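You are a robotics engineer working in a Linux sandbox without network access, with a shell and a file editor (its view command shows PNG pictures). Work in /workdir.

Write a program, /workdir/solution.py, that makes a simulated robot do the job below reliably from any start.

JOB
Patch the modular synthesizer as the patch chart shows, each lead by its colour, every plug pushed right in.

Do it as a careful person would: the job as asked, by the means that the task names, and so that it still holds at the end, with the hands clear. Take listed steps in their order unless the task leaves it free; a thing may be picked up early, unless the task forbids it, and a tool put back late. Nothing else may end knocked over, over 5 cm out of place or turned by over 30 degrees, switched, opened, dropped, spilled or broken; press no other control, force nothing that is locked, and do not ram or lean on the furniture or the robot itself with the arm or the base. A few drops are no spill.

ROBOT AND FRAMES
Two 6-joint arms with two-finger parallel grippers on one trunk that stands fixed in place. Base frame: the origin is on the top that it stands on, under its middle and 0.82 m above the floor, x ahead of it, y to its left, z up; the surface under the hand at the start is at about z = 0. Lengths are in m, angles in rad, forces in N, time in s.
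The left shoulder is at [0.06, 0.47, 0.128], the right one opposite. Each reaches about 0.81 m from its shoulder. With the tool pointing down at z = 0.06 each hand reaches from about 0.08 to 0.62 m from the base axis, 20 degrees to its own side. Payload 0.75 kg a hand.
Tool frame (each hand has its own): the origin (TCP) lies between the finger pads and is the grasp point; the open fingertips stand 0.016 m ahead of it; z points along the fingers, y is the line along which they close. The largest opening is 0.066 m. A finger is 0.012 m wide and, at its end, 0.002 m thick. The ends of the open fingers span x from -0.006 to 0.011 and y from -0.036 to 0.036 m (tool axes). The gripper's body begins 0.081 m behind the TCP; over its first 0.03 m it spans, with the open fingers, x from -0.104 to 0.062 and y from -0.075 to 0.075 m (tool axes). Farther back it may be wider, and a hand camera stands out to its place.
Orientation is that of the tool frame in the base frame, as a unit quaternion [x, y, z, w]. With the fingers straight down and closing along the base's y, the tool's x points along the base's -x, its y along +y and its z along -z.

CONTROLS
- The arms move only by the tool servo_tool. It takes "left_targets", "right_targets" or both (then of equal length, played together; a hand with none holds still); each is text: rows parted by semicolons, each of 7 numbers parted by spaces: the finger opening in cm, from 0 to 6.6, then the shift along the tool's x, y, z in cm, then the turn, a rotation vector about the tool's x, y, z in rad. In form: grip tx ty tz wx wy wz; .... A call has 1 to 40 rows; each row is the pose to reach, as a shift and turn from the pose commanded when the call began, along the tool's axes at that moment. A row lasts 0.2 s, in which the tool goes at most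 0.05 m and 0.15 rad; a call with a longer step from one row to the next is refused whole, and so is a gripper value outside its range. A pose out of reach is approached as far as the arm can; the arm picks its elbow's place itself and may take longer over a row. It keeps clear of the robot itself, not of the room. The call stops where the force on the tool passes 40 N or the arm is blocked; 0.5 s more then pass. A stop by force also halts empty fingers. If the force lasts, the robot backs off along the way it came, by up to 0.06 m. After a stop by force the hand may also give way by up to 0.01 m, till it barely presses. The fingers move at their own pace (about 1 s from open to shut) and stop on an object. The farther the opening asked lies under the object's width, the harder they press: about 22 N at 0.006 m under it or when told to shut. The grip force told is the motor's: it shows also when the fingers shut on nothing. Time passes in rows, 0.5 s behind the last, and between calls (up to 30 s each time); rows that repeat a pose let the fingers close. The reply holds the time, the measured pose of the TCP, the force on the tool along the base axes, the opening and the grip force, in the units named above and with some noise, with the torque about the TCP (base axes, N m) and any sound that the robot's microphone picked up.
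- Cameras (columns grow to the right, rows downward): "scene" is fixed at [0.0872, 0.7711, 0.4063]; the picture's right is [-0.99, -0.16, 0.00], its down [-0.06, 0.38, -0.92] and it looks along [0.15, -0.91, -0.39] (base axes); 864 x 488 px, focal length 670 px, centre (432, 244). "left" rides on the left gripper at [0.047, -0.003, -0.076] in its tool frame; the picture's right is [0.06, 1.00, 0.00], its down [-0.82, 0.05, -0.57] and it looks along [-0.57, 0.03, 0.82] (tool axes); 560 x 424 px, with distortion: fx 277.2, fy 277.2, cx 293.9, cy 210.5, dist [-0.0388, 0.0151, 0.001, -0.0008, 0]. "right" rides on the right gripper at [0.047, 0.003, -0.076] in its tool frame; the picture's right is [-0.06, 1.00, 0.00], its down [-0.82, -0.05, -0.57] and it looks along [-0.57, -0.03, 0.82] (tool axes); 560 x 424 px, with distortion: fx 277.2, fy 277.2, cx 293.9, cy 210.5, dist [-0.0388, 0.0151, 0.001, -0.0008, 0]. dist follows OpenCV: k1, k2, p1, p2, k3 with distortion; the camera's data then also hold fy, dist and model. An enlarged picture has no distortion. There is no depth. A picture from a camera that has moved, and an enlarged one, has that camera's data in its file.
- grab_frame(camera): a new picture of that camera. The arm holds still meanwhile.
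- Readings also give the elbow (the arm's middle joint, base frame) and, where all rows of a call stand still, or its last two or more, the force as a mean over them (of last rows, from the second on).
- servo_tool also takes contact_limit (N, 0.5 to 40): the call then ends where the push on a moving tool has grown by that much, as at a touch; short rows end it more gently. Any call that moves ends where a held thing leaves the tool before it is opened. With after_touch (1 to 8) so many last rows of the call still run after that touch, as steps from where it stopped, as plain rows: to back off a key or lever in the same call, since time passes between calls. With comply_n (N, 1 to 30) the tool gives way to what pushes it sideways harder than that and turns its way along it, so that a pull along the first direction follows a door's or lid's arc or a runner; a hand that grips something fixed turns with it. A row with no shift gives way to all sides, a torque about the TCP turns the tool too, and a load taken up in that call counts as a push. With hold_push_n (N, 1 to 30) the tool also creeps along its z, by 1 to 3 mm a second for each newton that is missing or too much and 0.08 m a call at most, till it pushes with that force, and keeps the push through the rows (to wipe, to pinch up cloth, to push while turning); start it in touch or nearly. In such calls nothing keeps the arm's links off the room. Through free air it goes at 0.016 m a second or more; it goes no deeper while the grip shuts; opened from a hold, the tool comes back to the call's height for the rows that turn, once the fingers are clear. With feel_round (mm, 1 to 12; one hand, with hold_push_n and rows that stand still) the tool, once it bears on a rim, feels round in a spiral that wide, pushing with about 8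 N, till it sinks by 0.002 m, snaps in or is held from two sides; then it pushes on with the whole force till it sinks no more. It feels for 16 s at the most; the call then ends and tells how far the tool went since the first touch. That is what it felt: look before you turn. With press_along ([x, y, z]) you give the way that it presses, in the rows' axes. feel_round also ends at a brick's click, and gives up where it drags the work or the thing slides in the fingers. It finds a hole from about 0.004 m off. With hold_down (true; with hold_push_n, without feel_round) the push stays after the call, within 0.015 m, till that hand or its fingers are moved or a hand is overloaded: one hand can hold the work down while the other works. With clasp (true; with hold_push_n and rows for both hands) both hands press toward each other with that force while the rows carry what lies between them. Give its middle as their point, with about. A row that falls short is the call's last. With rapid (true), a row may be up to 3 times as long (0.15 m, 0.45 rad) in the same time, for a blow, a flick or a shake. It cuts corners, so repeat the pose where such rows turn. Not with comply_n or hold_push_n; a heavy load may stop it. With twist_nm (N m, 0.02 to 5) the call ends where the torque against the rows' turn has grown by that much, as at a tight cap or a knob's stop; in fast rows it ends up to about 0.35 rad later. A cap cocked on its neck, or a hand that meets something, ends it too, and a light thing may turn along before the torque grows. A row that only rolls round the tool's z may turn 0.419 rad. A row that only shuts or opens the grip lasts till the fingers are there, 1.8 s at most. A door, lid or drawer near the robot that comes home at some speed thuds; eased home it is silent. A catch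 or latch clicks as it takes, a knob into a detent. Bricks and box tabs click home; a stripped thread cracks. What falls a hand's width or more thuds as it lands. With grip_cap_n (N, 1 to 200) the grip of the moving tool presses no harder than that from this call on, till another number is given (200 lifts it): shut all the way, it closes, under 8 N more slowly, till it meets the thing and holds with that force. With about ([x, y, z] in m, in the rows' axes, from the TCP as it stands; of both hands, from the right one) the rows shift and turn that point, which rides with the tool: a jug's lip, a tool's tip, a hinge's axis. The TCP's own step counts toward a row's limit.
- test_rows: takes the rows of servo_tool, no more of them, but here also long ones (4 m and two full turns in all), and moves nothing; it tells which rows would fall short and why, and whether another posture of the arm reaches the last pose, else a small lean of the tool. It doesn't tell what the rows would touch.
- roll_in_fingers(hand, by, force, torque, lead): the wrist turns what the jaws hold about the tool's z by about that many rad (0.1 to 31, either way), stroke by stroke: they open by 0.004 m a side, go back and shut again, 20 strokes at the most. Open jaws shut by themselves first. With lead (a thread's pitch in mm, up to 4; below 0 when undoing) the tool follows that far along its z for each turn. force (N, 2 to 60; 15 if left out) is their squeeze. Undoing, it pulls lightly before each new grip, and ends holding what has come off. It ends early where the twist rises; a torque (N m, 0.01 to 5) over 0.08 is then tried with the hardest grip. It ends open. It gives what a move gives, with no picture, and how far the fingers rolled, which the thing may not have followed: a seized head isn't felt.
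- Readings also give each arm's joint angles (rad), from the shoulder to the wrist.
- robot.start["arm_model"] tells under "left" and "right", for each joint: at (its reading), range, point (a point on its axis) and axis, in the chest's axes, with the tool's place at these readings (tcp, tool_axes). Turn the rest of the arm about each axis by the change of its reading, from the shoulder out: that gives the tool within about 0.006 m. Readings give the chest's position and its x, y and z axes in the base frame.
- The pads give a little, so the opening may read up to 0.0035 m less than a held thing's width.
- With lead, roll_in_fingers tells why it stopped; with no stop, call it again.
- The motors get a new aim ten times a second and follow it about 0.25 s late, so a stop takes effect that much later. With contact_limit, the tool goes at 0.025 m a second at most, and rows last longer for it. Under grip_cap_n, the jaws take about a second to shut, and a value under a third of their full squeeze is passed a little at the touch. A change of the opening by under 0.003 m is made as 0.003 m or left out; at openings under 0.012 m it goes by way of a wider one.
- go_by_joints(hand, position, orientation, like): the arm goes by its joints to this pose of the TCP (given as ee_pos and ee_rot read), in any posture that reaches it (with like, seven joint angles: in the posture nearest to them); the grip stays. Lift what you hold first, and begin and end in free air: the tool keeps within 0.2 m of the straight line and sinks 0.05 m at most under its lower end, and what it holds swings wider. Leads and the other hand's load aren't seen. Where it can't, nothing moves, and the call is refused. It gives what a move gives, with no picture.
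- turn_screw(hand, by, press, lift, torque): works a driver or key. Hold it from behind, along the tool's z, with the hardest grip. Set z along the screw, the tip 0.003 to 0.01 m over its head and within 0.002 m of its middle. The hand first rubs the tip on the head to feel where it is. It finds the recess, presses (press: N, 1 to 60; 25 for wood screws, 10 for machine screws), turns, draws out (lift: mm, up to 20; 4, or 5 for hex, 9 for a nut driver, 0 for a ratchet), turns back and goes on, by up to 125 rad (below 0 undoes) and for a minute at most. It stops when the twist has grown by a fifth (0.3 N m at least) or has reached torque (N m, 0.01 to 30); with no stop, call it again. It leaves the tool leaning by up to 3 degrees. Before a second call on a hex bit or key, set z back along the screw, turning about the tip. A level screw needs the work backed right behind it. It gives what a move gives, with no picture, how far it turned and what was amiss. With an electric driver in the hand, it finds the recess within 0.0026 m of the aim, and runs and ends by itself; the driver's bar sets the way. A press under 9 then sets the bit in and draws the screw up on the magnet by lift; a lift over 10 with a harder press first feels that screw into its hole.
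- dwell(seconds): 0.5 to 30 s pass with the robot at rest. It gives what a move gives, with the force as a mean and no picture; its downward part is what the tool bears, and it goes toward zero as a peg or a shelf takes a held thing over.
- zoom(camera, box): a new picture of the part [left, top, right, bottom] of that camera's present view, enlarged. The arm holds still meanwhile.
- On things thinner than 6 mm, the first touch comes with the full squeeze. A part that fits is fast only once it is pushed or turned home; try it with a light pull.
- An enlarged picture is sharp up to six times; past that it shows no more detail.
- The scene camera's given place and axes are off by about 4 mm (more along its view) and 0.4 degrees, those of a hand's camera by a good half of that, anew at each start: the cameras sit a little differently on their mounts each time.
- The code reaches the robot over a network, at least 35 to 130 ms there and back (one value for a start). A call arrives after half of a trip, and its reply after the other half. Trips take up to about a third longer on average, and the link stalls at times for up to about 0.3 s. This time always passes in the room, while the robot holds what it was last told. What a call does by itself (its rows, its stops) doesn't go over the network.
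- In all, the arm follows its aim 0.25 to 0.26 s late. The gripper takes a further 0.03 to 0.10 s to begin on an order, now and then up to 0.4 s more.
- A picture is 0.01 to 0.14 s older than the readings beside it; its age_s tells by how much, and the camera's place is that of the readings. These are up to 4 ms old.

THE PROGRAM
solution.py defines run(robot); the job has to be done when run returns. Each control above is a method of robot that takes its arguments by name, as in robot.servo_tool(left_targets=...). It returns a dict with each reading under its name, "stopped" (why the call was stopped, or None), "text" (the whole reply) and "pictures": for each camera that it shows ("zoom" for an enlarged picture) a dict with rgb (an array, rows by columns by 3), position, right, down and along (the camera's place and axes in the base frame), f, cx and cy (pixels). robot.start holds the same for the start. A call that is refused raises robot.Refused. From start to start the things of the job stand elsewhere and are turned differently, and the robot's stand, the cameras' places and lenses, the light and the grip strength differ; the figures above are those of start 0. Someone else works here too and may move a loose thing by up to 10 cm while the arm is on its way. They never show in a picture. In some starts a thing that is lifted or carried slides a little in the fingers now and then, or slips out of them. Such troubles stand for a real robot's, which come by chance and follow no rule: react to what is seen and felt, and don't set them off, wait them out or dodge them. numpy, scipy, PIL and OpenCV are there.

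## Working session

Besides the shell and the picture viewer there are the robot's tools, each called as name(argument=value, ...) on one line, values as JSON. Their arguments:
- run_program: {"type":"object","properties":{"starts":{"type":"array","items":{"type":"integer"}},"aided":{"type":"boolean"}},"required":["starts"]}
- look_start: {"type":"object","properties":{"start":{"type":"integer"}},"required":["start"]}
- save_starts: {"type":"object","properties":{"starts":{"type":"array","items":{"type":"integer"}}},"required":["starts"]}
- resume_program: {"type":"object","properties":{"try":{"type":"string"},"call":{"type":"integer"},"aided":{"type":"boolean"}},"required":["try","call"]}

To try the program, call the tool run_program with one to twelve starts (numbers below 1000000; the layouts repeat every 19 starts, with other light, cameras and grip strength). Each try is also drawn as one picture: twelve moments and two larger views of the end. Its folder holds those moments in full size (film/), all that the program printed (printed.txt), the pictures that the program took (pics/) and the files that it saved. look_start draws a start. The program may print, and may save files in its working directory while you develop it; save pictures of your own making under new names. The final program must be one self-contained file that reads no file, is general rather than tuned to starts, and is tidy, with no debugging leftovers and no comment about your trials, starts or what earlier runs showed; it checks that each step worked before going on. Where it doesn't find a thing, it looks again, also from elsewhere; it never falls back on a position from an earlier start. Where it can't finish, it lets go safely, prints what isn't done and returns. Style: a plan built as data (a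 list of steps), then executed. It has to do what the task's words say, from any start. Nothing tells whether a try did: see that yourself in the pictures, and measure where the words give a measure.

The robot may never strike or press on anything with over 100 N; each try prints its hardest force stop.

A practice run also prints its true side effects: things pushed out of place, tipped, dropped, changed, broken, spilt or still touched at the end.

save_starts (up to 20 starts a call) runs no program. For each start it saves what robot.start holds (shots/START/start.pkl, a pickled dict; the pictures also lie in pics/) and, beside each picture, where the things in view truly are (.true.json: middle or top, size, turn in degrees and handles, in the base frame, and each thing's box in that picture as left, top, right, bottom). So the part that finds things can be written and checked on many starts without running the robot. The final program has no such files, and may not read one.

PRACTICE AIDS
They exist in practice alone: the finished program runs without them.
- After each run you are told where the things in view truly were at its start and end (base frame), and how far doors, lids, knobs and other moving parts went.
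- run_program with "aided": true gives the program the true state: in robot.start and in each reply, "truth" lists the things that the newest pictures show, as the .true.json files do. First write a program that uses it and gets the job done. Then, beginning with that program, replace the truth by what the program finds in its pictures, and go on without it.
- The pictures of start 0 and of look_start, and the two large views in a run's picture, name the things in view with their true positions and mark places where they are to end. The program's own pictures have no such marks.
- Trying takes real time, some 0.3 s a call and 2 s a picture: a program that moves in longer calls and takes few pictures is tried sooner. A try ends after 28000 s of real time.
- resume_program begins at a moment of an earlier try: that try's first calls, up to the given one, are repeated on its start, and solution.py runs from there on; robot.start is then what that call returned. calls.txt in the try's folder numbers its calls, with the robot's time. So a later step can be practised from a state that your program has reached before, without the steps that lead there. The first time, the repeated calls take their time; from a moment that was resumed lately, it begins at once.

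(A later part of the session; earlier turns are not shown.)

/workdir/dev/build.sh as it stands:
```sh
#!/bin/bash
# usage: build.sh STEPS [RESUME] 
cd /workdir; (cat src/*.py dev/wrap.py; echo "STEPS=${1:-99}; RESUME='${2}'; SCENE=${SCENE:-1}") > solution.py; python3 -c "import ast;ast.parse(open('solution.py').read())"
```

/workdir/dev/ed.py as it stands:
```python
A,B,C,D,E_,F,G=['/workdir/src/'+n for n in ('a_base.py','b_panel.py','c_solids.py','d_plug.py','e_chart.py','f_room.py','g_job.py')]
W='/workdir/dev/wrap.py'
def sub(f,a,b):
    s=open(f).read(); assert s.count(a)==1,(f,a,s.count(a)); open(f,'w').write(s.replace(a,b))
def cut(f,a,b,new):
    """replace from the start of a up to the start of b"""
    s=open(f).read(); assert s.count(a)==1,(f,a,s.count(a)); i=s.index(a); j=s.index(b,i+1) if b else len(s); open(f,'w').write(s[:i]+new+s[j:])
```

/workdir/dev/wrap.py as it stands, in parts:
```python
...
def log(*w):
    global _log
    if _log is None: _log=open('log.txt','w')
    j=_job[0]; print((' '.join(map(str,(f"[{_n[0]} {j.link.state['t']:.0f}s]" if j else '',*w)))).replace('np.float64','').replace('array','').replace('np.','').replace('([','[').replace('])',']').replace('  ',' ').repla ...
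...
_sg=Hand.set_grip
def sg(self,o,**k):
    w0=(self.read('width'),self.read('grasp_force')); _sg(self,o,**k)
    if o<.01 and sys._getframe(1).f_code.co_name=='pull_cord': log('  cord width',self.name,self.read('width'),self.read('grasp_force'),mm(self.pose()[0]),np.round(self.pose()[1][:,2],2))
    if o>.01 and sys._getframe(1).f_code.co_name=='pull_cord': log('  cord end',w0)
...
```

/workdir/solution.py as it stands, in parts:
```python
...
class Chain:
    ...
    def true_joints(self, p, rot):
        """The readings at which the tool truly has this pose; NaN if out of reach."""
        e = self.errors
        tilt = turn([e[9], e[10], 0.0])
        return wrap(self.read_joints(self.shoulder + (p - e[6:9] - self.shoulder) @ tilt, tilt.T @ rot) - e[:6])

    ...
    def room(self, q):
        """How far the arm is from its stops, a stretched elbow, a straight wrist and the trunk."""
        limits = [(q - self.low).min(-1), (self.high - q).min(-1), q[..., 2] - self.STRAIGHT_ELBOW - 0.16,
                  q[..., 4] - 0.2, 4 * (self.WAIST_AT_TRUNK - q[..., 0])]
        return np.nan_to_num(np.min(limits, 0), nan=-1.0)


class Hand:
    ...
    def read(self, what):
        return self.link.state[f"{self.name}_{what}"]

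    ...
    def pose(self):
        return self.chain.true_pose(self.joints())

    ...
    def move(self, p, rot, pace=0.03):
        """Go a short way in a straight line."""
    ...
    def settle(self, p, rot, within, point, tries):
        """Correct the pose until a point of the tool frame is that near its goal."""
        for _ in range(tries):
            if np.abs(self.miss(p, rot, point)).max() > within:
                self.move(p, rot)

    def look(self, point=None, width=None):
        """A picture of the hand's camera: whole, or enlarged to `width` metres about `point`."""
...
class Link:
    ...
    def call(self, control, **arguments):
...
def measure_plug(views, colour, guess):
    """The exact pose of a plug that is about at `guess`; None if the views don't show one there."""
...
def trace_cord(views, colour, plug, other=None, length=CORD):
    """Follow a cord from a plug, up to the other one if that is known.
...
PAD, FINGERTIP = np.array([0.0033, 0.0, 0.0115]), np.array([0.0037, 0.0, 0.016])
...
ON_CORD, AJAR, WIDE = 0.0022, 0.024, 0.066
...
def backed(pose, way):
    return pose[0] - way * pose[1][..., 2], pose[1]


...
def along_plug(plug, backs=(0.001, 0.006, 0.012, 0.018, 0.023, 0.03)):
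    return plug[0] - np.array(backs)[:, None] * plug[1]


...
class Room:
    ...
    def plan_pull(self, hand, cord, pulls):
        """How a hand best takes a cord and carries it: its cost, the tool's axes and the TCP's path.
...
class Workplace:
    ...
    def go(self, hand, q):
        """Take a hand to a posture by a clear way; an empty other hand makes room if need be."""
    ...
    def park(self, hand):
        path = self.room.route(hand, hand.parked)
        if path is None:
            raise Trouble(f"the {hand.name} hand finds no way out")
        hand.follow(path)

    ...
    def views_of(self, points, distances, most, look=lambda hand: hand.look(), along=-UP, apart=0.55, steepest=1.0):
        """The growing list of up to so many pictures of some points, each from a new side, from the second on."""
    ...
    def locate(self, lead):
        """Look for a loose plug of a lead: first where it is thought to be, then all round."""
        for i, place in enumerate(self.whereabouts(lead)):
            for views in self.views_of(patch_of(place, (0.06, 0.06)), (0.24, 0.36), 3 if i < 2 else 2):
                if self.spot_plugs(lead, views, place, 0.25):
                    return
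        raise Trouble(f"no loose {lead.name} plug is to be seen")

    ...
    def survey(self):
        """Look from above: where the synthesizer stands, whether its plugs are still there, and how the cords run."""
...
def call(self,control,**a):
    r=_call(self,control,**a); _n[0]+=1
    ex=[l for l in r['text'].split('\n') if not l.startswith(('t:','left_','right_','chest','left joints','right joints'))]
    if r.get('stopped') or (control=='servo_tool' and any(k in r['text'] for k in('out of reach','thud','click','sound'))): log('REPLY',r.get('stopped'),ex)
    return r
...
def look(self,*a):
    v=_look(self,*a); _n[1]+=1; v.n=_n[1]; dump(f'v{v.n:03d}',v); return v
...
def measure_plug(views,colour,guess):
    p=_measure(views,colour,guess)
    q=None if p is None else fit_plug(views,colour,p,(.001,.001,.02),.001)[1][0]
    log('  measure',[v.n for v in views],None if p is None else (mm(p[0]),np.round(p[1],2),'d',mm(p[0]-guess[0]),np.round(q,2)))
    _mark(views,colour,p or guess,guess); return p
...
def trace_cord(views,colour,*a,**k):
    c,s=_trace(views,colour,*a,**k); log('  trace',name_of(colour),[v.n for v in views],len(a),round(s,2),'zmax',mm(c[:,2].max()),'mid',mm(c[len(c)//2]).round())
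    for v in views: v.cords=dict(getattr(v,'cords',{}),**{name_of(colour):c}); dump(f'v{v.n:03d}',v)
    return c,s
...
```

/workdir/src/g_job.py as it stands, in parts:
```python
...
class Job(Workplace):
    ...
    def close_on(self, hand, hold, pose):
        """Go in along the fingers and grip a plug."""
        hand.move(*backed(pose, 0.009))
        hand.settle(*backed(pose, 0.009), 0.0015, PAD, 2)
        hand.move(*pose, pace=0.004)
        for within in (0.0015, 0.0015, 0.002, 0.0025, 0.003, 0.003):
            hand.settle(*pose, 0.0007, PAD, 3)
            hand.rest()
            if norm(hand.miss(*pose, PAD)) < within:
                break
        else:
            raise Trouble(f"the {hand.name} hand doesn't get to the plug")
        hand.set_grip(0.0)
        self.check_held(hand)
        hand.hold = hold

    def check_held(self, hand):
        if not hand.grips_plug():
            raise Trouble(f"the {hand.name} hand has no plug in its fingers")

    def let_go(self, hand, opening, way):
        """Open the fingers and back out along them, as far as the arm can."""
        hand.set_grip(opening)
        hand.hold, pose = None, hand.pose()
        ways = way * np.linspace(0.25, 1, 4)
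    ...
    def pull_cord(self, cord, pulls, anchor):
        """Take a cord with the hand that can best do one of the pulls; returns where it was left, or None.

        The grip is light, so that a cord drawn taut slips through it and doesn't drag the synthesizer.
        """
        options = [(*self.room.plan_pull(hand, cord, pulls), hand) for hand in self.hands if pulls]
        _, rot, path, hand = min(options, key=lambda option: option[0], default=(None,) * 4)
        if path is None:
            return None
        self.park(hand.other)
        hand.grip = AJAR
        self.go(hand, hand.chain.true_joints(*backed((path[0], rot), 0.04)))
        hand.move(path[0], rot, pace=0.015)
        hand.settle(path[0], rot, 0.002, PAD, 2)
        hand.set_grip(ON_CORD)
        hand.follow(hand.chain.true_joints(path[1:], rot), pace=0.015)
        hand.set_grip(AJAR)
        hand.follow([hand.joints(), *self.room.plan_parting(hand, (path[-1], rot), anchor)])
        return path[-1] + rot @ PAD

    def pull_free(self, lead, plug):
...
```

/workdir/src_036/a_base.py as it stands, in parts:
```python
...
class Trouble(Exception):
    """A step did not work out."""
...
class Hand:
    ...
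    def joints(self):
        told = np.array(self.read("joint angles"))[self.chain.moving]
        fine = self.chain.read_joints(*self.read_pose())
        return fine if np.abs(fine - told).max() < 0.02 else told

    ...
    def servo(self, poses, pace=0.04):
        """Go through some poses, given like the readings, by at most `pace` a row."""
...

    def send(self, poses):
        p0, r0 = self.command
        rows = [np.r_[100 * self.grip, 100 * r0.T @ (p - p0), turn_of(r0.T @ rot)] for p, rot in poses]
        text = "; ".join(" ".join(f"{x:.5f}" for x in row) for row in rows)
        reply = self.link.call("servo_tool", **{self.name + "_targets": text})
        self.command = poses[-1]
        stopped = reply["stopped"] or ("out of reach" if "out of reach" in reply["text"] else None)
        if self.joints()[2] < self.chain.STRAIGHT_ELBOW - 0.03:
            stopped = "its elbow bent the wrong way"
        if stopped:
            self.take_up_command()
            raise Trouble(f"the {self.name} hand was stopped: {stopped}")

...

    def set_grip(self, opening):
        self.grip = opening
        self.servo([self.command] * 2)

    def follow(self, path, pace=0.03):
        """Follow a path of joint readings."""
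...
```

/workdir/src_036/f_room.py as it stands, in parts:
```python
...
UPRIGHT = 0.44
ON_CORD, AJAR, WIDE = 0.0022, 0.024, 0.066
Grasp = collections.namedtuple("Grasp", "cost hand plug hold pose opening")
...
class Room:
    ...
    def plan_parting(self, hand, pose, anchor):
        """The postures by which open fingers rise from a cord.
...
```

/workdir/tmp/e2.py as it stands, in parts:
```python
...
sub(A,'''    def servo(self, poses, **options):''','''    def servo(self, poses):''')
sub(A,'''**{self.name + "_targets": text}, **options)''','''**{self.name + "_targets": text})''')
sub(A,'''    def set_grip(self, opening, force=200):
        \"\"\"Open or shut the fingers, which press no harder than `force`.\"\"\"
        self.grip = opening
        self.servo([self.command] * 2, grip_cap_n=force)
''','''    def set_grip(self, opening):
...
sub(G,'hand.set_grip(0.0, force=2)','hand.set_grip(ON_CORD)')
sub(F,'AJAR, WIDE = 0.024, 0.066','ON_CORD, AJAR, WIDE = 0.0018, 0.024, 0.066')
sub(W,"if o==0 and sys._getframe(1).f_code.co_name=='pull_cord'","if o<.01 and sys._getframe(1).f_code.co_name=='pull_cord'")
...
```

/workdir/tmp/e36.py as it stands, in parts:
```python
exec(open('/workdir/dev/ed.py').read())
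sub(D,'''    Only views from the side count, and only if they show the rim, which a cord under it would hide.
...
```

```bash
cd /workdir; grep STATE runs/036_start23/log.txt | head -4; SCENE=0 dev/build.sh 99 /workdir/runs/036_start23/state03.pkl; cat >> solution.py <<'EOF'
def experiment(job):
    lead=job.leads[0]; cord=lead.cord
    pulls=[(k,np.array([cord[k],cord[k]+[0,0,.002],cord[k]+[0,0,.004]]),0.) for k in range(18,34,2)]
    options=[(*job.room.plan_pull(h,cord,pulls),h) for h in job.hands]
    _,rot,path,hand=min(options,key=lambda o:o[0])
    job.park(hand.other); hand.grip=AJAR
    job.go(hand,hand.chain.true_joints(*backed((path[0],rot),.04))); hand.move(path[0],rot,pace=.015); hand.settle(path[0],rot,.002,PAD,2)
    def g(w,rows=2,**k):
        r=job.link.call('servo_tool',**{hand.name+'_targets':'; '.join([f'{w*100:.3f} 0 0 0 0 0 0']*rows)},**k)
        return (hand.read('width'),hand.read('grasp_force'),(r['stopped'] or '')[:50])
    for cap in (4,4,3,3,2,2,5,4,3,4):
        _print(cap,g(0,grip_cap_n=cap),g(0,4),g(AJAR,grip_cap_n=200))
    for w in (.0022,.0022,.0018,.0018,.001,.001):
        _print(w,g(w),g(w,4),g(AJAR))
    _print('full',g(0),g(0,grip_cap_n=4),g(0,4),g(AJAR,grip_cap_n=200))
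EOF
```

```text
[81 130s] STATE 0 call 81
[171 280s] STATE 1 call 171
[252 430s] STATE 2 call 252
[330 564s] STATE 3 call 330
```

```bash
cd /workdir; sed -i 's/state03.pkl/state02.pkl/' solution.py; tail -c 1300 solution.py | head -3
```

```text
h.white for h in job.hands],'chart',job.chart[[0,2,4,6]].tolist()); log([(l.name,np.round(abs(l.colour),2),l.place,len(l.loose)) for l in job.leads]); save(job,0)
        steps(job,k)
    except Exception:
```

resume_program(try="036_start23", call=252)

```text
start 23: the program ran to its end; ended at 523 s after 58 calls; force stops 0; side effects: none; picture: runs/037_start23/film.png
truly, at the start (base frame, m): red patch lead middle [0.254, 0.189, 0.01]; red plug middle [0.232, 0.095, 0.013], turned 96.0 degrees; red plug middle [0.276, 0.095, 0.013], turned 53.0 degrees; yellow patch lead middle [0.253, -0.408, 0.01]; yellow plug middle [0.231, -0.314, 0.013], turned 108.0 degrees; yellow plug middle [0.275, -0.314, 0.013], turned 130.0 degrees; blue patch lead middle [0.346, 0.188, 0.01]; blue plug middle [0.324, 0.095, 0.013], turned 149.0 degrees; blue plug middle [0.368, 0.094, 0.013], turned 47.0 degrees; green patch lead middle [0.345, -0.408, 0.01]; green plug middle [0.323, -0.314, 0.013], turned 95.0 degrees; green plug middle [0.367, -0.315, 0.013], turned 98.0 degrees; purple patch lead middle [0.438, 0.188, 0.01]; purple plug middle [0.416, 0.094, 0.013], turned 96.0 degrees; purple plug middle [0.46, 0.094, 0.013], turned 139.0 degrees; orange patch lead middle [0.437, -0.409, 0.01]
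truly, at the end (base frame, m): red patch lead middle [0.397, -0.004, 0.118]; red plug middle [0.345, 0.01, 0.064], turned -156.0 degrees; red plug middle [0.345, -0.038, 0.064], turned 173.0 degrees; yellow patch lead middle [0.253, -0.408, 0.01]; yellow plug middle [0.231, -0.314, 0.013], turned 131.0 degrees; yellow plug middle [0.275, -0.314, 0.013], turned 155.0 degrees; blue patch lead middle [0.346, 0.188, 0.01]; blue plug middle [0.324, 0.095, 0.013], turned 120.0 degrees; blue plug middle [0.368, 0.094, 0.013], turned 43.0 degrees; green patch lead middle [0.345, -0.408, 0.01]; purple patch lead middle [0.438, 0.188, 0.01]; purple plug middle [0.416, 0.094, 0.013], turned 56.0 degrees; purple plug middle [0.46, 0.094, 0.013], turned 112.0 degrees; orange patch lead middle [0.437, -0.409, 0.01]; modular synthesizer middle [0.331, -0.11, 0.037], turned -90.0 degrees; synthesizer board middle [0.346, -0.11, 0.004], turned -90.0 degrees
4 (0.001, 23.9, '') (0.001, 23.8, '') (0.0241, 0.0, '')
4 (0.0014, 13.0, '') (0.0014, 13.7, '') (0.0245, 0.1, '')
3 (0.0017, 8.7, '') (0.0017, 9.6, '') (0.0238, 0.1, '')
3 (0.0014, 15.0, '') (0.0014, 15.5, '') (0.0241, 0.1, '')
2 (0.0014, 10.5, '') (0.0014, 10.7, '') (0.0245, 0.1, '')
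2 (0.0014, 9.3, '') (0.0014, 9.1, '') (0.0245, 0.0, '')
5 (0.0003, 24.4, '') (0.0003, 23.8, '') (0.0241, 0.0, '')
4 (0.0003, 24.2, '') (0.0003, 24.1, '') (0.0241, 0.0, '')
3 (0.001, 10.3, '') (0.001, 10.3, '') (0.0241, 0.1, '')
4 (0.0014, 3.5, '') (0.0014, 3.8, '') (0.0241, 0.0, '')
0.0022 (0.0027, 0.0, '') (0.0027, 0.1, '') (0.0238, 0.0, '')
0.0022 (0.0017, 1.6, '') (0.0017, 1.0, '') (0.0235, 0.0, '')
0.0018 (0.0017, 1.0, '') (0.0017, 1.0, '') (0.0235, 0.1, '')
0.0018 (0.0017, 0.9, '') (0.0017, 1.3, '') (0.0235, 0.1, '')
0.001 (0.0, 24.0, '') (0.0, 23.8, '') (0.0241, 0.0, '')
0.001 (0.0, 24.2, '') (0.0, 24.0, '') (0.0241, 0.1, '')
full (0.0, 23.7, '') (0.0, 24.1, '') (0.0, 24.1, '') (0.0241, 0.0, '')
```

```bash
cd /workdir; SCENE=0 dev/build.sh 99 /workdir/runs/036_start23/state02.pkl; cat >> solution.py <<'EOF'
def experiment(job):
    lead=job.leads[1]; job.locate(lead); plug=lead.loose[0]
    views = list(job.views_of(along_plug(plug, np.linspace(0, 0.1, 11)), (0.24, 0.36), 3))[-1]
    cord,_=trace_cord(views, lead.colour, measure_plug(views, lead.colour, plug) or plug, length=0.17)
    pulls=[(k,np.array([cord[k],cord[k]+[0,0,.002],cord[k]+[0,0,.004]]),0.) for k in range(6,20,2)]
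    options=[(*job.room.plan_pull(h,cord,pulls),h) for h in job.hands]
    _,rot,path,hand=min(options,key=lambda o:o[0])
    if path is None:
        _print('mat no'); job.survey(); cord=job.leads[0].cord
        pulls=[(k,np.array([cord[k],cord[k]+[0,0,.002],cord[k]+[0,0,.004]]),0.) for k in range(10,40,2)]
        options=[(*job.room.plan_pull(h,cord,pulls),h) for h in job.hands]
        _,rot,path,hand=min(options,key=lambda o:o[0])
    job.park(hand.other); hand.grip=AJAR
    job.go(hand,hand.chain.true_joints(*backed((path[0],rot),.04))); hand.move(path[0],rot,pace=.015); hand.settle(path[0],rot,.002,PAD,2)
    def g(w,rows=2,**k):
        r=job.link.call('servo_tool',**{hand.name+'_targets':'; '.join([f'{w*100:.3f} 0 0 0 0 0 0']*rows)},**k)
        return (hand.read('width'),hand.read('grasp_force'),(r['stopped'] or '')[:50])
    hand.look()
    for w in (.0022,.0022,.0018,.0018,.0026,.0026):
        _print(w,g(w),g(w,4),g(AJAR))
    for cap in (4,4,3,3,2,2):
        _print(cap,g(0,grip_cap_n=cap),g(0,4),g(AJAR,grip_cap_n=200))
    _print('full',g(0),g(0,grip_cap_n=4),g(0,4),g(AJAR,grip_cap_n=200))
    _print('full',g(0),g(.0022),g(.0022,4),g(AJAR,grip_cap_n=200))
    for w in (.0022,.0022,.0018,.0018):
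        _print('two',w,g(.008),g(w),g(w,4),g(AJAR))
    for w in (.0022,.0022,.0018,.0018):
        _print('two5',w,g(.0055),g(w),g(w,4),g(AJAR))
EOF
```

```text
(no output)
```

resume_program(try="036_start23", call=252)

```text
start 23: the program ran to its end; ended at 609 s after 112 calls; force stops 0; side effects: none; picture: runs/038_start23/film.png
truly, at the start (base frame, m): red patch lead middle [0.254, 0.189, 0.01]; red plug middle [0.232, 0.095, 0.013], turned 96.0 degrees; red plug middle [0.276, 0.095, 0.013], turned 53.0 degrees; yellow patch lead middle [0.253, -0.408, 0.01]; yellow plug middle [0.231, -0.314, 0.013], turned 108.0 degrees; yellow plug middle [0.275, -0.314, 0.013], turned 130.0 degrees; blue patch lead middle [0.346, 0.188, 0.01]; blue plug middle [0.324, 0.095, 0.013], turned 149.0 degrees; blue plug middle [0.368, 0.094, 0.013], turned 47.0 degrees; green patch lead middle [0.345, -0.408, 0.01]; green plug middle [0.323, -0.314, 0.013], turned 95.0 degrees; green plug middle [0.367, -0.315, 0.013], turned 98.0 degrees; purple patch lead middle [0.438, 0.188, 0.01]; purple plug middle [0.416, 0.094, 0.013], turned 96.0 degrees; purple plug middle [0.46, 0.094, 0.013], turned 139.0 degrees; orange patch lead middle [0.437, -0.409, 0.01]
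truly, at the end (base frame, m): red patch lead middle [0.397, -0.003, 0.118]; red plug middle [0.345, 0.01, 0.064], turned -156.0 degrees; red plug middle [0.345, -0.038, 0.064], turned 174.0 degrees; yellow patch lead middle [0.253, -0.408, 0.01]; yellow plug middle [0.231, -0.314, 0.013], turned 132.0 degrees; yellow plug middle [0.275, -0.314, 0.013], turned 157.0 degrees; blue patch lead middle [0.346, 0.188, 0.01]; blue plug middle [0.324, 0.095, 0.013], turned 125.0 degrees; blue plug middle [0.368, 0.094, 0.013], turned 46.0 degrees; green patch lead middle [0.345, -0.408, 0.01]; green plug middle [0.323, -0.315, 0.013], turned 104.0 degrees; green plug middle [0.367, -0.315, 0.013], turned 129.0 degrees; purple patch lead middle [0.438, 0.188, 0.01]; purple plug middle [0.416, 0.094, 0.013], turned 61.0 degrees; purple plug middle [0.46, 0.094, 0.013], turned 118.0 degrees; orange patch lead middle [0.437, -0.409, 0.01]
mat no
0.0022 (0.0031, 3.8, '') (0.0031, 4.5, '') (0.0241, 0.0, '')
0.0022 (0.0031, 2.4, '') (0.0031, 3.1, '') (0.0241, 0.0, '')
0.0018 (0.0031, 3.7, '') (0.0031, 4.0, '') (0.0241, 0.0, '')
0.0018 (0.0031, 3.6, 'stopped in row 2 (left hand): the held thing left ') (0.0031, 3.4, '') (0.0241, 0.0, '')
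0.0026 (0.0034, 2.8, '') (0.0034, 2.1, '') (0.0241, 0.0, '')
0.0026 (0.0034, 1.5, '') (0.0034, 1.8, '') (0.0241, 0.0, '')
4 (0.0024, 12.4, '') (0.0024, 12.6, '') (0.0245, 0.1, '')
4 (0.0031, 3.0, '') (0.0031, 3.0, '') (0.0241, 0.0, '')
3 (0.0031, 4.4, '') (0.0031, 4.5, '') (0.0241, 0.0, '')
3 (0.0031, 4.2, '') (0.0031, 4.3, '') (0.0241, 0.1, '')
2 (0.0031, 3.3, '') (0.0031, 2.7, '') (0.0241, 0.0, '')
2 (0.0031, 2.5, '') (0.0031, 2.6, '') (0.0241, 0.0, '')
full (0.002, 24.0, '') (0.0031, 5.4, '') (0.0031, 4.4, '') (0.0241, 0.1, '')
full (0.002, 24.0, '') (0.0031, 3.5, '') (0.0031, 2.7, '') (0.0241, 0.1, '')
two 0.0022 (0.0085, 0.1, '') (0.0031, 3.4, '') (0.0031, 3.1, '') (0.0241, 0.1, '')
two 0.0022 (0.0085, 0.2, '') (0.0031, 3.7, '') (0.0031, 3.9, '') (0.0241, 0.0, '')
two 0.0018 (0.0082, 0.0, '') (0.0031, 3.9, 'stopped in row 2 (left hand): the held thing left ') (0.0031, 3.4, '') (0.0241, 0.0, '')
two 0.0018 (0.0082, 0.0, '') (0.0031, 3.0, 'stopped in row 2 (left hand): the held thing left ') (0.0031, 3.7, '') (0.0241, 0.1, '')
two5 0.0022 (0.0065, 0.0, '') (0.0031, 3.4, '') (0.0031, 3.4, '') (0.0241, 0.0, '')
two5 0.0022 (0.0065, 0.2, '') (0.0031, 3.0, '') (0.0031, 3.3, '') (0.0241, 0.0, '')
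two5 0.0018 (0.0065, 0.0, '') (0.0031, 4.5, '') (0.0031, 4.8, '') (0.0241, 0.0, '')
two5 0.0018 (0.0061, 0.1, '') (0.0031, 3.0, '') (0.0031, 3.4, '') (0.0241, 0.0, '')
```

```bash
cd /workdir; python3 - <<'EOF'
s=open('solution.py').read()
i=s.index("    for w in (.0022,.0022,.0018,.0018,.0026,.0026):")
s=s[:i]+'''    for cap in (4,3,2)*5:
        _print(cap,g(0),g(0,grip_cap_n=cap),g(AJAR,grip_cap_n=200)[:1])
    hand.move(*backed(hand.pose(),.004))
    for cap in (3,3,3):
        _print('tip',cap,g(0),g(0,grip_cap_n=cap),g(AJAR,grip_cap_n=200)[:1],g(.0022),g(AJAR)[:1])
    hand.move(*backed(hand.pose(),-.012))
    for cap in (3,3,3):
        _print('deep',cap,g(0),g(0,grip_cap_n=cap),g(AJAR,grip_cap_n=200)[:1],g(.0022),g(AJAR)[:1])
'''
open('solution.py','w').write(s)
EOF
```

```text
(no output)
```

resume_program(try="036_start23", call=252)

```text
start 23: the program ran to its end; ended at 557 s after 88 calls; force stops 1, the hardest at 46 N; side effects: sy board is still touched; picture: runs/039_start23/film.png
truly, at the start (base frame, m): red patch lead middle [0.254, 0.189, 0.01]; red plug middle [0.232, 0.095, 0.013], turned 96.0 degrees; red plug middle [0.276, 0.095, 0.013], turned 53.0 degrees; yellow patch lead middle [0.253, -0.408, 0.01]; yellow plug middle [0.231, -0.314, 0.013], turned 108.0 degrees; yellow plug middle [0.275, -0.314, 0.013], turned 130.0 degrees; blue patch lead middle [0.346, 0.188, 0.01]; blue plug middle [0.324, 0.095, 0.013], turned 149.0 degrees; blue plug middle [0.368, 0.094, 0.013], turned 47.0 degrees; green patch lead middle [0.345, -0.408, 0.01]; green plug middle [0.323, -0.314, 0.013], turned 95.0 degrees; green plug middle [0.367, -0.315, 0.013], turned 98.0 degrees; purple patch lead middle [0.438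, 0.188, 0.01]; purple plug middle [0.416, 0.094, 0.013], turned 96.0 degrees; purple plug middle [0.46, 0.094, 0.013], turned 139.0 degrees; orange patch lead middle [0.437, -0.409, 0.01]
truly, at the end (base frame, m): red patch lead middle [0.397, -0.003, 0.118]; red plug middle [0.345, 0.01, 0.064], turned -156.0 degrees; red plug middle [0.345, -0.038, 0.064], turned 174.0 degrees; yellow patch lead middle [0.25, -0.409, 0.01]; yellow plug middle [0.225, -0.315, 0.013], turned 23.0 degrees; yellow plug middle [0.275, -0.314, 0.013], turned 146.0 degrees; blue patch lead middle [0.346, 0.188, 0.01]; blue plug middle [0.324, 0.095, 0.013], turned 131.0 degrees; blue plug middle [0.368, 0.094, 0.013], turned 52.0 degrees; green patch lead middle [0.345, -0.408, 0.01]; green plug middle [0.323, -0.314, 0.013], turned 117.0 degrees; green plug middle [0.367, -0.315, 0.013], turned 135.0 degrees; purple patch lead middle [0.438, 0.188, 0.01]; purple plug middle [0.416, 0.094, 0.013], turned 70.0 degrees; purple plug middle [0.46, 0.094, 0.013], turned 124.0 degrees; orange patch lead middle [0.437, -0.409, 0.01]
4 (0.0088, 23.6, '') (0.0095, 4.8, '') (0.0245,)
3 (0.0085, 24.0, '') (0.0095, 4.8, '') (0.0245,)
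2 (0.0085, 24.3, '') (0.0095, 3.3, '') (0.0245,)
4 (0.0085, 24.2, '') (0.0092, 4.9, '') (0.0241,)
3 (0.0085, 24.3, '') (0.0095, 4.2, '') (0.0245,)
2 (0.0085, 24.3, '') (0.0095, 3.3, '') (0.0245,)
4 (0.0085, 23.9, '') (0.0092, 5.9, '') (0.0241,)
3 (0.0085, 24.5, '') (0.0095, 4.1, '') (0.0245,)
2 (0.0085, 24.2, '') (0.0095, 2.8, '') (0.0228,)
4 (0.0085, 24.3, '') (0.0092, 5.6, '') (0.0241,)
3 (0.0085, 24.0, '') (0.0095, 4.2, '') (0.0245,)
2 (0.0085, 24.1, '') (0.0095, 2.8, '') (0.0235,)
4 (0.0085, 23.9, '') (0.0092, 4.7, '') (0.0224,)
3 (0.0088, 23.4, '') (0.0095, 4.3, '') (0.0218,)
2 (0.0088, 23.9, '') (0.0095, 2.9, '') (0.0218,)
tip 3 (0.0088, 23.7, '') (0.0095, 4.6, '') (0.0235,) (0.0092, 15.0, '') (0.0241,)
tip 3 (0.0085, 23.1, '') (0.0095, 4.3, '') (0.0245,) (0.0088, 15.0, '') (0.0238,)
tip 3 (0.0085, 24.0, '') (0.0095, 4.4, '') (0.0245,) (0.0088, 14.7, '') (0.0238,)
e
    self.follow(path, pace)
    ~~~~~~~~~~~^^^^^^^^^^^^
  File "solution.py", line 352, in follow
    self.servo(poses + poses[-1:], pace)
    ~~~~~~~~~~^^^^^^^^^^^^^^^^^^^^^^^^^^
  File "solution.py", line 313, in servo
    self.send(steps[i:i + 21])
    ~~~~~~~~~^^^^^^^^^^^^^^^^^
  File "solution.py", line 326, in send
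    raise Trouble(f"the {self.name} hand was stopped: {stopped}")
<run_path>.Trouble: the right hand was stopped: stopped in row 2 (right hand): the force on the tool passed its limit at 46 N (the readings are from after the stop); the commanded pose is now the measured one
```

```bash
cd /workdir; sed -i "s/    if path is None:\n        _print('mat no')/XX/" solution.py; python3 - <<'EOF'
s=open('solution.py').read()
i=s.index("    lead=job.leads[1]; job.locate(lead)"); j=s.index("        _print('mat no')")
s=s[:i]+"    if True:\n"+s[j:]
s=s.replace("backed(hand.pose(),-.012)","backed(hand.pose(),-.009)")
open('solution.py','w').write(s)
EOF
```

```text
(no output)
```

resume_program(try="036_start23", call=252)

```text
start 23: the program ran to its end; ended at 553 s after 92 calls; force stops 0; side effects: none; picture: runs/040_start23/film.png
truly, at the start (base frame, m): red patch lead middle [0.254, 0.189, 0.01]; red plug middle [0.232, 0.095, 0.013], turned 96.0 degrees; red plug middle [0.276, 0.095, 0.013], turned 53.0 degrees; yellow patch lead middle [0.253, -0.408, 0.01]; yellow plug middle [0.231, -0.314, 0.013], turned 108.0 degrees; yellow plug middle [0.275, -0.314, 0.013], turned 130.0 degrees; blue patch lead middle [0.346, 0.188, 0.01]; blue plug middle [0.324, 0.095, 0.013], turned 149.0 degrees; blue plug middle [0.368, 0.094, 0.013], turned 47.0 degrees; green patch lead middle [0.345, -0.408, 0.01]; green plug middle [0.323, -0.314, 0.013], turned 95.0 degrees; green plug middle [0.367, -0.315, 0.013], turned 98.0 degrees; purple patch lead middle [0.438, 0.188, 0.01]; purple plug middle [0.416, 0.094, 0.013], turned 96.0 degrees; purple plug middle [0.46, 0.094, 0.013], turned 139.0 degrees; orange patch lead middle [0.437, -0.409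, 0.01]
truly, at the end (base frame, m): red patch lead middle [0.397, -0.003, 0.119]; red plug middle [0.345, 0.01, 0.064], turned -156.0 degrees; red plug middle [0.345, -0.038, 0.064], turned 174.0 degrees; yellow patch lead middle [0.253, -0.408, 0.01]; yellow plug middle [0.231, -0.314, 0.013], turned 137.0 degrees; yellow plug middle [0.275, -0.314, 0.013], turned 158.0 degrees; blue patch lead middle [0.346, 0.188, 0.01]; blue plug middle [0.324, 0.095, 0.013], turned 130.0 degrees; blue plug middle [0.368, 0.094, 0.013], turned 50.0 degrees; green patch lead middle [0.345, -0.408, 0.01]; green plug middle [0.323, -0.315, 0.013], turned 96.0 degrees; green plug middle [0.367, -0.315, 0.013], turned 124.0 degrees; purple patch lead middle [0.438, 0.188, 0.01]; purple plug middle [0.416, 0.094, 0.013], turned 68.0 degrees; purple plug middle [0.46, 0.094, 0.013], turned 124.0 degrees; orange patch lead middle [0.437, -0.409, 0.01]
mat no
4 (0.0017, 23.5, '') (0.0031, 5.6, '') (0.0241,)
3 (0.0014, 24.0, '') (0.0027, 3.1, '') (0.0238,)
2 (0.0014, 24.1, '') (0.0027, 3.2, '') (0.0238,)
4 (0.0014, 24.1, '') (0.0024, 4.6, '') (0.0245,)
3 (0.001, 23.7, '') (0.0024, 2.9, '') (0.0235,)
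2 (0.001, 23.9, '') (0.0024, 2.9, '') (0.0245,)
4 (0.001, 23.9, '') (0.002, 4.9, '') (0.0241,)
3 (0.001, 24.1, '') (0.0024, 2.7, '') (0.0245,)
2 (0.001, 23.9, '') (0.001, 23.9, '') (0.0238,)
4 (0.0007, 23.9, '') (0.0007, 23.7, '') (0.0238,)
3 (0.001, 23.4, '') (0.001, 24.1, '') (0.0238,)
2 (0.0007, 23.4, '') (0.0007, 23.9, '') (0.0238,)
4 (0.0007, 24.4, '') (0.0007, 24.0, '') (0.0238,)
3 (0.0007, 24.4, '') (0.0007, 24.2, '') (0.0238,)
2 (0.0007, 24.1, '') (0.0007, 23.8, '') (0.0238,)
tip 3 (0.001, 24.5, '') (0.0024, 2.8, '') (0.0245,) (0.0027, 3.4, '') (0.0238,)
tip 3 (0.0014, 23.8, '') (0.0031, 3.3, '') (0.0241,) (0.0031, 2.5, '') (0.0241,)
tip 3 (0.0017, 23.9, '') (0.0031, 3.1, '') (0.0241,) (0.0031, 4.6, '') (0.0241,)
deep 3 (0.0007, 24.2, '') (0.0007, 23.8, '') (0.0238,) (0.0017, 0.9, '') (0.0238,)
deep 3 (0.0, 23.7, '') (0.0, 24.2, '') (0.0241,) (0.002, 0.1, '') (0.0241,)
deep 3 (0.0, 23.0, '') (0.0, 22.9, '') (0.0241,) (0.002, 0.0, '') (0.0241,)
```

```bash
cd /workdir; cat > tmp/e37.py <<'EOF'
exec(open('/workdir/dev/ed.py').read())
sub(F,"ON_CORD, AJAR, WIDE = 0.0022, 0.024, 0.066","AJAR, WIDE = 0.024, 0.066")
sub(A,"    def send(self, poses):","    def send(self, poses, **options):")
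sub(A,'''**{self.name + "_targets": text})''','''**{self.name + "_targets": text}, **options)''')
sub(A,'''    def set_grip(self, opening):
        self.grip = opening
        self.servo([self.command] * 2)
''','''    def set_grip(self, opening, force=200):
        self.grip = opening
        self.send([self.command] * 2, grip_cap_n=force)
''')
sub(G,'''        hand.set_grip(ON_CORD)
        hand.follow(hand.chain.true_joints(path[1:], rot), pace=0.015)
        hand.set_grip(AJAR)
        hand.follow([hand.joints(), *self.room.plan_parting(hand, (path[-1], rot), anchor)])
        return path[-1] + rot @ PAD
''','''        hand.set_grip(0.0)
        hand.set_grip(0.0, force=3)
        if hand.read("grasp_force") < 9:
            hand.follow(hand.chain.true_joints(path[1:], rot), pace=0.015)
        else:
            path = path[:1]
        hand.set_grip(AJAR)
        hand.follow([hand.joints(), *self.room.plan_parting(hand, (path[-1], rot), anchor)])
        if len(path) == 1:
            raise Trouble(f"the {hand.name} hand has missed the cord")
        return path[-1] + rot @ PAD
''')
sub(W,'''def sg(self,o,**k):
    w0=(self.read('width'),self.read('grasp_force')); _sg(self,o,**k)''','''def sg(self,o,**k):
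    w0=(self.read('width'),self.read('grasp_force')); _sg(self,o,**k)
    if o<.01 and sys._getframe(1).f_code.co_name=='close_on': log('  grip force',self.read('grasp_force'))''')
EOF
python3 tmp/e37.py; grep -n "passed its limit" -B32 -A12 runs/036_start19/log.txt | cut -c1-200 | head -60
```

```text
1-[0 0s] calibrate
2-[58 95s] read_chart
3-[73 114s] find_leads
4-[79 123s]  search red [23,24] [[168.0,151.0,13.0],[0.1,-1.0,0.1],0.9),[212.0,154.0,13.0],[0.1,-1.0,0.2],0.89)]
5-[79 123s]  search yellow [23,24] []
6-[79 123s]  search blue [23,24] [[304.0,158.0,13.0],[0.0,-1.0,0.1],0.8),[260.0,157.0,14.0],[0.0,-1.0,0.2],0.8)]
7-[79 123s]  search green [23,24] []
8-[79 123s]  search purple [23,24] [[352.0,161.0,12.0],[0.0,-1.0,0.1],0.85),[395.0,164.0,14.0],[-0.0,-1.0,0.2],0.84)]
9-[79 123s]  search orange [23,24] []
10-[85 134s]  search red [25,26] []
11-[85 134s]  search yellow [25,26] [[189.0,-239.0,12.0],[-0.1,1.0,-0.1],0.8),[233.0,-236.0,14.0],[-0.1,1.0,0.0],0.8)]
12-[85 134s]  search blue [25,26] []
13-[85 134s]  search green [25,26] [[325.0,-232.0,15.0],[-0.1,1.0,0.1],0.78),[281.0,-234.0,14.0],[-0.1,1.0,0.0],0.75)]
14-[85 134s]  search purple [25,26] []
15-[85 134s]  search orange [25,26] [[417.0,-226.0,13.0],[-0.1,1.0,0.0],0.86),[373.0,-229.0,14.0],[-0.1,1.0,0.0],0.85)]
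16-[85 134s] panel [ 0.276 -0.038 0.057] white [[202.377,188.958,153.343],dtype=float32),[206.293,194.835,159.158],dtype=float32)] chart [[0.6495749429998754,0.12085663289878307,0.2914548024542514],[0
17-[85 134s] [('red',(0.74),[0.167,0.163,0.011],2),('yellow',(0.83),[ 0.19,-0.251,0.013],2),('blue',(0.7),[0.303,0.17,0.011],2),('green',(0.56),[ 0.326,-0.244,0.014],2),('purple',(0.57),[0.352,0.173,0
18-[85 134s] STATE 0 call 85
19-[85 134s] plug_in red (0,0)
20-[85 134s] pick_up red (0,0)
21-[85 134s]  grasp left ((1.3),'[11.8 0. 11.5][-90.  0.]',(0.024)) {'left': (0.4),'right': (0.2)}
22-[85 134s]  grasp left ((1.3),'[11.8 0. 11.5][-90.  0.]',(0.024)) {'left': (0.4),'right': (0.2)}
23-[85 134s]  grasp right None {'left': (0.4),'right': (0.2)}
24-[85 134s]  grasp right None {'left': (0.4),'right': (0.2)}
25-[92 148s]  measure [28,27] ([167.1,149.8,10.5],[ 0.06,-1.,0. ],'d',[-0.5,-1.2,-2.2],[1.,0.97])
26-[92 148s]  grasp left ((1.7),'[11.8 0. 10.5][-75.  0.]',(0.024)) {'left': (0.4),'right': (0.2)}
27-[92 148s]  grasp right None {'left': (0.4),'right': (0.2)}
28-[101 160s]  miss left [ 0.5 -0.7 2.4]
29-[105 163s]  miss left [ 0.6 -0.6 2.2]
30:[107 165s] REPLY stopped in row 2 (left hand): the force on the tool passed its limit at 43 N (the readings are from after the stop); the commanded pose is now the measured one ['stops so far: 1,th
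31:[108 166s] SAY red lead,jack (0,0): the left hand was stopped: stopped in row 2 (left hand): the force on the tool passed its limit at 43 N (the readings are from after the stop); the commanded pos
32-[108 166s] recover red (0,0)
33-[111 169s] survey
34-[122 191s]  place_panel (True,[276.4,-38.1,57.3])
35-[122 191s] pick_up red (0,0)
36-[122 191s] locate red
37-[128 202s]  search red [32,33] [[167.0,152.0,16.0],[0.1,-1.0,0.1],0.92),[210.0,155.0,17.0],[0.0,-1.0,0.1],0.92)]
38-[128 202s]  grasp left ((1.9),'[-5.2 0. 11.5][90. 0.]',(0.024)) {'left': (0.4),'right': (0.4)}
39-[128 202s]  grasp left ((1.5),'[-5.2 0. 11.5][90. 0.]',(0.024)) {'left': (0.4),'right': (0.4)}
40-[128 202s]  grasp right None {'left': (0.4),'right': (0.4)}
41-[128 202s]  grasp right None {'left': (0.4),'right': (0.4)}
42-[135 214s]  measure [35,34] ([211.6,153.2,11.5],[ 0.06,-1.,0.02],'d',[ 1.4,-2.2,-5.5],[0.93,0.97])
43-[135 214s]  grasp left ((1.4),'[-5.2 0. 11.5][90. 0.]',(0.024)) {'left': (0.4),'right': (0.4)}
```

```bash
cd /workdir; awk '/plug_in yellow \(2,0\)/{f=1} f{print} /survey/{if(f&&n++>0)exit}' runs/036_start20/log.txt | grep -vE "trace|search|route" | cut -c1-170 | head -90
```

```text
[316 473s] plug_in yellow (2,0)
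[316 473s] pick_up yellow (2,0)
[316 473s]  grasp left None {'left': (1.4),'right': (0.8)}
[316 473s]  grasp left None {'left': (1.4),'right': (0.8)}
[316 473s]  grasp right ((2.5),'[-9.7 0. 11.8][-90.  0.]',(0.024)) {'left': (1.4),'right': (0.8)}
[316 473s]  grasp right ((2.3),'[16.3 0. 11.7][90. 0.]',(0.024)) {'left': (1.4),'right': (0.8)}
[324 492s]  measure [71,70] ([ 237.,-300.8, 12.1],[-0.05,1.,0.01],'d',[ 0.3,-0.6,1. ],[0.9,1. ])
[324 492s]  grasp left None {'left': (1.4),'right': (0.8)}
[324 492s]  grasp right ((2.1),'[16.3 0. 11.6][90. 0.]',(0.024)) {'left': (1.4),'right': (0.8)}
[333 502s]  close_on ('right','[16.3 0. 11.6][90. 0.]','w',0.0083,'at',[ 238.2,-317., 24.3],'z',[ 0.,0.01,-1. ],'err',[0.5,0.3,0.9])
[335 503s] hand_over right yellow (2,0)
[345 523s]  measure [72,73] ([ 165.9,-247.4,142.5],[-0.11,0.37,0.92],'d',[-0.1,0.2,-0.8],[0.86,0.73])
[349 528s]  miss left [-1.6 -0.1 -0.5]
[353 532s]  close_on ('left','[10.6 0. 15.8][-120.  0.]','w',0.0019,'at',[ 166.9,-233.4,155.2],'z',[-0.25,-0.95,-0.2 ],'err',[-0.1,0.3,-0.6])
[357 535s] hand_over left yellow (2,0)
[366 553s]  measure [74,75] ([ 240.8,-262.5,165.8],[ 0.01,0.9,-0.43],'d',[0.5,0.5,0.8],[0.97,0.82])
[373 561s]  close_on ('right','[ 8.8 0. 23.3][25. 0.]','w',0.0086,'at',[ 242.1,-284.2,178.2],'z',[-0.16,0.64,-0.75],'err',[ 0.8,-0.1,0.1])
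[377 565s] set_plug right yellow (2,0)
[391 600s]  measure [77,78] ([295.1,-78.1,72.5],[ 0.02,-0.02,-1. ],'d',[ 0.6,-1.1,0.5],[0.68,0.92])
[391 600s]  pin [77,78] False dtip [ 0.1 -0.1 -0. ] [0.7 0.9] [0.2 1. ] shift [[-0.,0.2],[-0.,0.2]]
[395 609s]  measure [77,78,79] ([295.,-78.,72.4],[ 0.02,-0.02,-1. ],'d',[ 0.4,-1.,0.4],[0.7,0.92,0.95])
[395 609s]  pin [77,78,79] True dtip [0.1 0.1 0. ] [0.7 1. 1. ] [0.4 1. 0.9] shift [[-0.,0.2],[-0.,0.2]]
[395 609s]  sight_pin ('right','[ 9.4 0.8 22.5][27. 0.]')
[396 612s]  sink [296. -78.3 59.9] [295.9 -78.4 53.8]
[398 615s]  push ((13.5),[3.9,1.9,16.3]
[398 615s]  enter (False,(13.5),[3.9,1.9,16.3],'x',[ 0.84,-0.3,-0.45])
[400 615s]  pin [80,81] False dtip [-0.2 -0.1 0. ] [0.6 1. ] [0.4 0.9] shift [[0.1,0.2],[0.1,0.2]]
[400 615s]  stray [-0. 0. -0.]
[409 625s]  measure [82,83,84] ([294.7,-77.9,72.8],[-0.01,0.01,-1. ],'d',[ 0.1,-0.1,0.1],[0.54,0.9,0.96])
[409 625s]  pin [82,83,84] True dtip [ 0. -0.1 0. ] [0.6 0.9 1. ] [0.2 1. 1. ] shift [[-0.,0.3],[-0.,0.3]]
[409 625s]  sight_pin ('right','[ 9.5 0.9 22.4][26. 0.]')
[415 636s]  sink [296.3 -78.5 57.3] [295.9 -79.4 53.1]
[417 638s]  push ((12.6),[4.2,-0.1,16.9]
[417 638s]  enter (False,(12.6),[4.2,-0.1,16.9],'x',[ 0.84,-0.31,-0.44])
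[419 638s]  pin [85,86] False dtip [ 0.2 -0.3 0.1] [0.6 1. ] [0.5 1. ] shift [[0.2,0.2],[0.2,0.2]]
[419 638s]  stray [ 0. 0. -0.]
[427 650s]  measure [87,88,89] ([294.1,-77.3,74.4],[-0.01,-0.01,-1. ],'d',[-0.1,-0.1,0.1],[0.6,0.96,0.92])
[427 650s]  pin [87,88,89] True dtip [ 0.1 0. -0. ] [0.6 1. 0.9] [0.4 1. 1. ] shift [[-0.,0.2],[-0.,0.2]]
[427 650s]  sight_pin ('right','[ 9.4 0.9 22.3][26. 1.]')
[434 660s]  sink [295.8 -78.3 57. ] [295.3 -78.5 53.8]
[436 662s]  push ((13.4),[1.7,-1.4,13.7]
[436 662s]  enter (False,(13.4),[1.7,-1.4,13.7],'x',[ 0.85,-0.3,-0.44])
[438 662s]  pin [90,91] False dtip [-0.  0.1 -0.1] [0.6 1. ] [0.4 0.8] shift [[0.3,0.5],[0.3,0.5]]
[438 662s]  stray [-0. 0. -0.]
[447 678s]  measure [92,93,94] ([295.1,-77.2,74.7],[ 0.11,-0.04,-0.99],'d',[ 0.5,-0.2,-0. ],[0.58,0.76,0.71])
[447 678s]  pin [92,93,94] True dtip [-2.  0.8 -0.2] [0.6 0.9 0.8] [0.4 1. 0.9] shift [[-0.2,0.4],[-0.2,0.4]]
[447 678s]  sight_pin ('right','[ 9.3 0.9 22.5][26. 1.]')
[450 684s]  sink [296.1 -78.  59.1] [295.7 -78.4 53.6]
[452 686s]  push ((13.2),[1.8,-1.2,13.9]
[452 686s]  enter (False,(13.2),[1.8,-1.2,13.9],'x',[ 0.84,-0.3,-0.45])
[454 686s]  pin [95,96] False dtip [0. 0.1 0. ] [0.6 0.8] [0.4 0.8] shift [[0.2,0.5],[0.2,0.5]]
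[454 686s]  stray [-0. 0. -0.]
[455 689s] SAY yellow lead,jack (2,0): the pin doesn't find jack (2,0); trying again
[455 689s] recover yellow (2,0)
[455 689s] set_plug right yellow (2,0)
[464 699s]  measure [98,99] ([295.7,-77.7,74. ],[ 0.01,-0.,-1. ],'d',[ 0.1,-0.1,-0. ],[0.82,0.9 ])
[464 699s]  pin [98,99] False dtip [-0.1 0.5 0.1] [0.8 0.8] [0.2 0.9] shift [[0.,0.5],[0.,0.5]]
[468 710s]  measure [98,99,100] ([295.9,-78.,74.3],[ 0.01,-0.,-1. ],'d',[ 0.4,-0.4,0.3],[0.84,0.85,0.93])
[468 710s]  pin [98,99,100] True dtip [-0.1 0.6 0. ] [0.7 0.8 0.9] [0.3 1. 1. ] shift [[0.,0.5],[0.,0.5]]
[468 710s]  sight_pin ('right','[ 9.5 0.7 22. ][26. -0.]')
[472 718s]  sink [296.1 -77.9 57.9] [296.3 -78.8 53.6]
[474 720s]  push ((13.0),[2.2,-1.6,17.1]
[474 720s]  enter (False,(13.0),[2.2,-1.6,17.1],'x',[ 0.64,-0.64,-0.43])
[476 720s]  pin [101,102] False dtip [ 0. -0.6 0.1] [0.7 1. ] [0.4 1. ] shift [[0.5,0.3],[0.5,0.3]]
[476 720s]  stray [-0. 0. -0.]
[484 731s]  measure [103,104,105] ([295.3,-78.7,73.9],[ 0.04,-0.06,-1. ],'d',[ 0.1,-0.4,-0.1],[0.64,0.86,0.95])
[484 731s]  pin [103,104,105] True dtip [-0.1 0.1 -0.1] [0.7 0.9 1. ] [0. 1. 1.] shift [[0.1,0.5],[0.1,0.5]]
[484 731s]  sight_pin ('right','[ 9.9 0.9 21.9][29. 1.]')
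[487 738s]  sink [296.2 -77.9 57.7] [295.9 -77.7 54.1]
[489 741s]  push ((13.6),[2.7,-0.3,11.8]
[489 741s]  enter (False,(13.6),[2.7,-0.3,11.8],'x',[ 0.62,-0.62,-0.48])
[491 741s]  pin [106,107] False dtip [-0.3 0.3 -0. ] [0.7 0.6] [0.4 1. ] shift [[0.2,0.4],[0.2,0.4]]
[491 741s]  stray [-0. 0. -0.]
[499 752s]  measure [108,109,110] ([295.1,-77.,74.6],[ 0.04,-0.04,-1. ],'d',[ 0.3,-0.3,0.3],[0.73,0.75,0.71])
[499 752s]  pin [108,109,110] True dtip [-1.  1.2 -0.1] [0.7 0.9 0.7] [0.4 1. 1. ] shift [[-0.,0.5],[-0.,0.5]]
[499 752s]  sight_pin ('right','[ 9.7 0.9 21.7][28. 0.]')
[505 764s]  sink [295.8 -78.2 56.2] [296.4 -78.8 53.8]
[507 766s]  push ((13.3),[2.8,-1.4,16.6]
[507 766s]  enter (False,(13.3),[2.8,-1.4,16.6],'x',[ 0.63,-0.62,-0.47])
[509 766s]  pin [111,112] False dtip [-0.3 -0. -0.2] [0.8 0.8] [0.4 0.9] shift [[0.2,0.5],[0.2,0.5]]
[509 766s]  stray [ 0. 0. -0.]
[517 779s]  measure [113,114,115] ([295.7,-76.9,73.7],[ 0.01,-0.03,-1. ],'d',[ 0.,-0.3,-0.1],[0.82,0.86,0.89])
[517 779s]  pin [113,114,115] True dtip [0.1 0. 0. ] [0.8 0.8 0.9] [0.4 1. 1. ] shift [[-0.,0.6],[-0.,0.6]]
[517 779s]  sight_pin ('right','[10.  1. 21.6][29. 1.]')
[519 784s]  sink [296.5 -77.7 59.7] [295.8 -78.2 53.9]
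[521 787s]  push ((13.4),[-0.1,-2.6,13.8]
[521 787s]  enter (False,(13.4),[-0.1,-2.6,13.8],'x',[ 0.62,-0.62,-0.48])
[523 787s]  pin [116,117] False dtip [-0.3 0.2 -0.1] [0.7 0.8] [0.4 1. ] shift [[0.3,0.7],[0.3,0.7]]
[523 787s]  stray [-0. 0. -0.]
[524 790s] SAY yellow lead,jack (2,0): the pin doesn't find jack (2,0); trying again
```

```bash
cd /workdir; cat dev/sv.py | head -30; python3 dev/sv.py 036_start20 4 400 77 79 80 81 85 86 90 91 101 102 106 107
```

```text
exec(open('/workdir/dev/lib.py').read())
run=sys.argv[1]; cols=int(sys.argv[2]); w=int(sys.argv[3]); ims=[]
for a in sys.argv[4:]:
    if a[0]=='s':
        for f in sorted(glob.glob(f'/workdir/runs/{run}*/{a}*.jpg')):
            im=cv2.imread(f); im=(255*(im/255.)**.75).astype(np.uint8); im=cv2.resize(im,(w,im.shape[0]*w//im.shape[1]),interpolation=cv2.INTER_AREA); cv2.putText(im,os.path.basename(f)[:-4],(3,14),0,.5,(255,255,255),1); ims.append(im)
        continue
    lo,_,hi=a.partition('-')
    for n in range(int(lo),int(hi or lo)+1):
        v=V(run,n); im=draw_plug(v,v.fit) if getattr(v,'fit',None) is not None else (255*(v.rgb[:,:,::-1]/255.)**.75).astype(np.uint8)
        im=draw_cords(v,im.copy()); im=cv2.resize(im,(w,im.shape[0]*w//im.shape[1]),interpolation=cv2.INTER_AREA); cv2.putText(im,f'{n} {v.handname}',(3,14),0,.5,(255,255,255),1); ims.append(im)
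tile(ims,cols)
```

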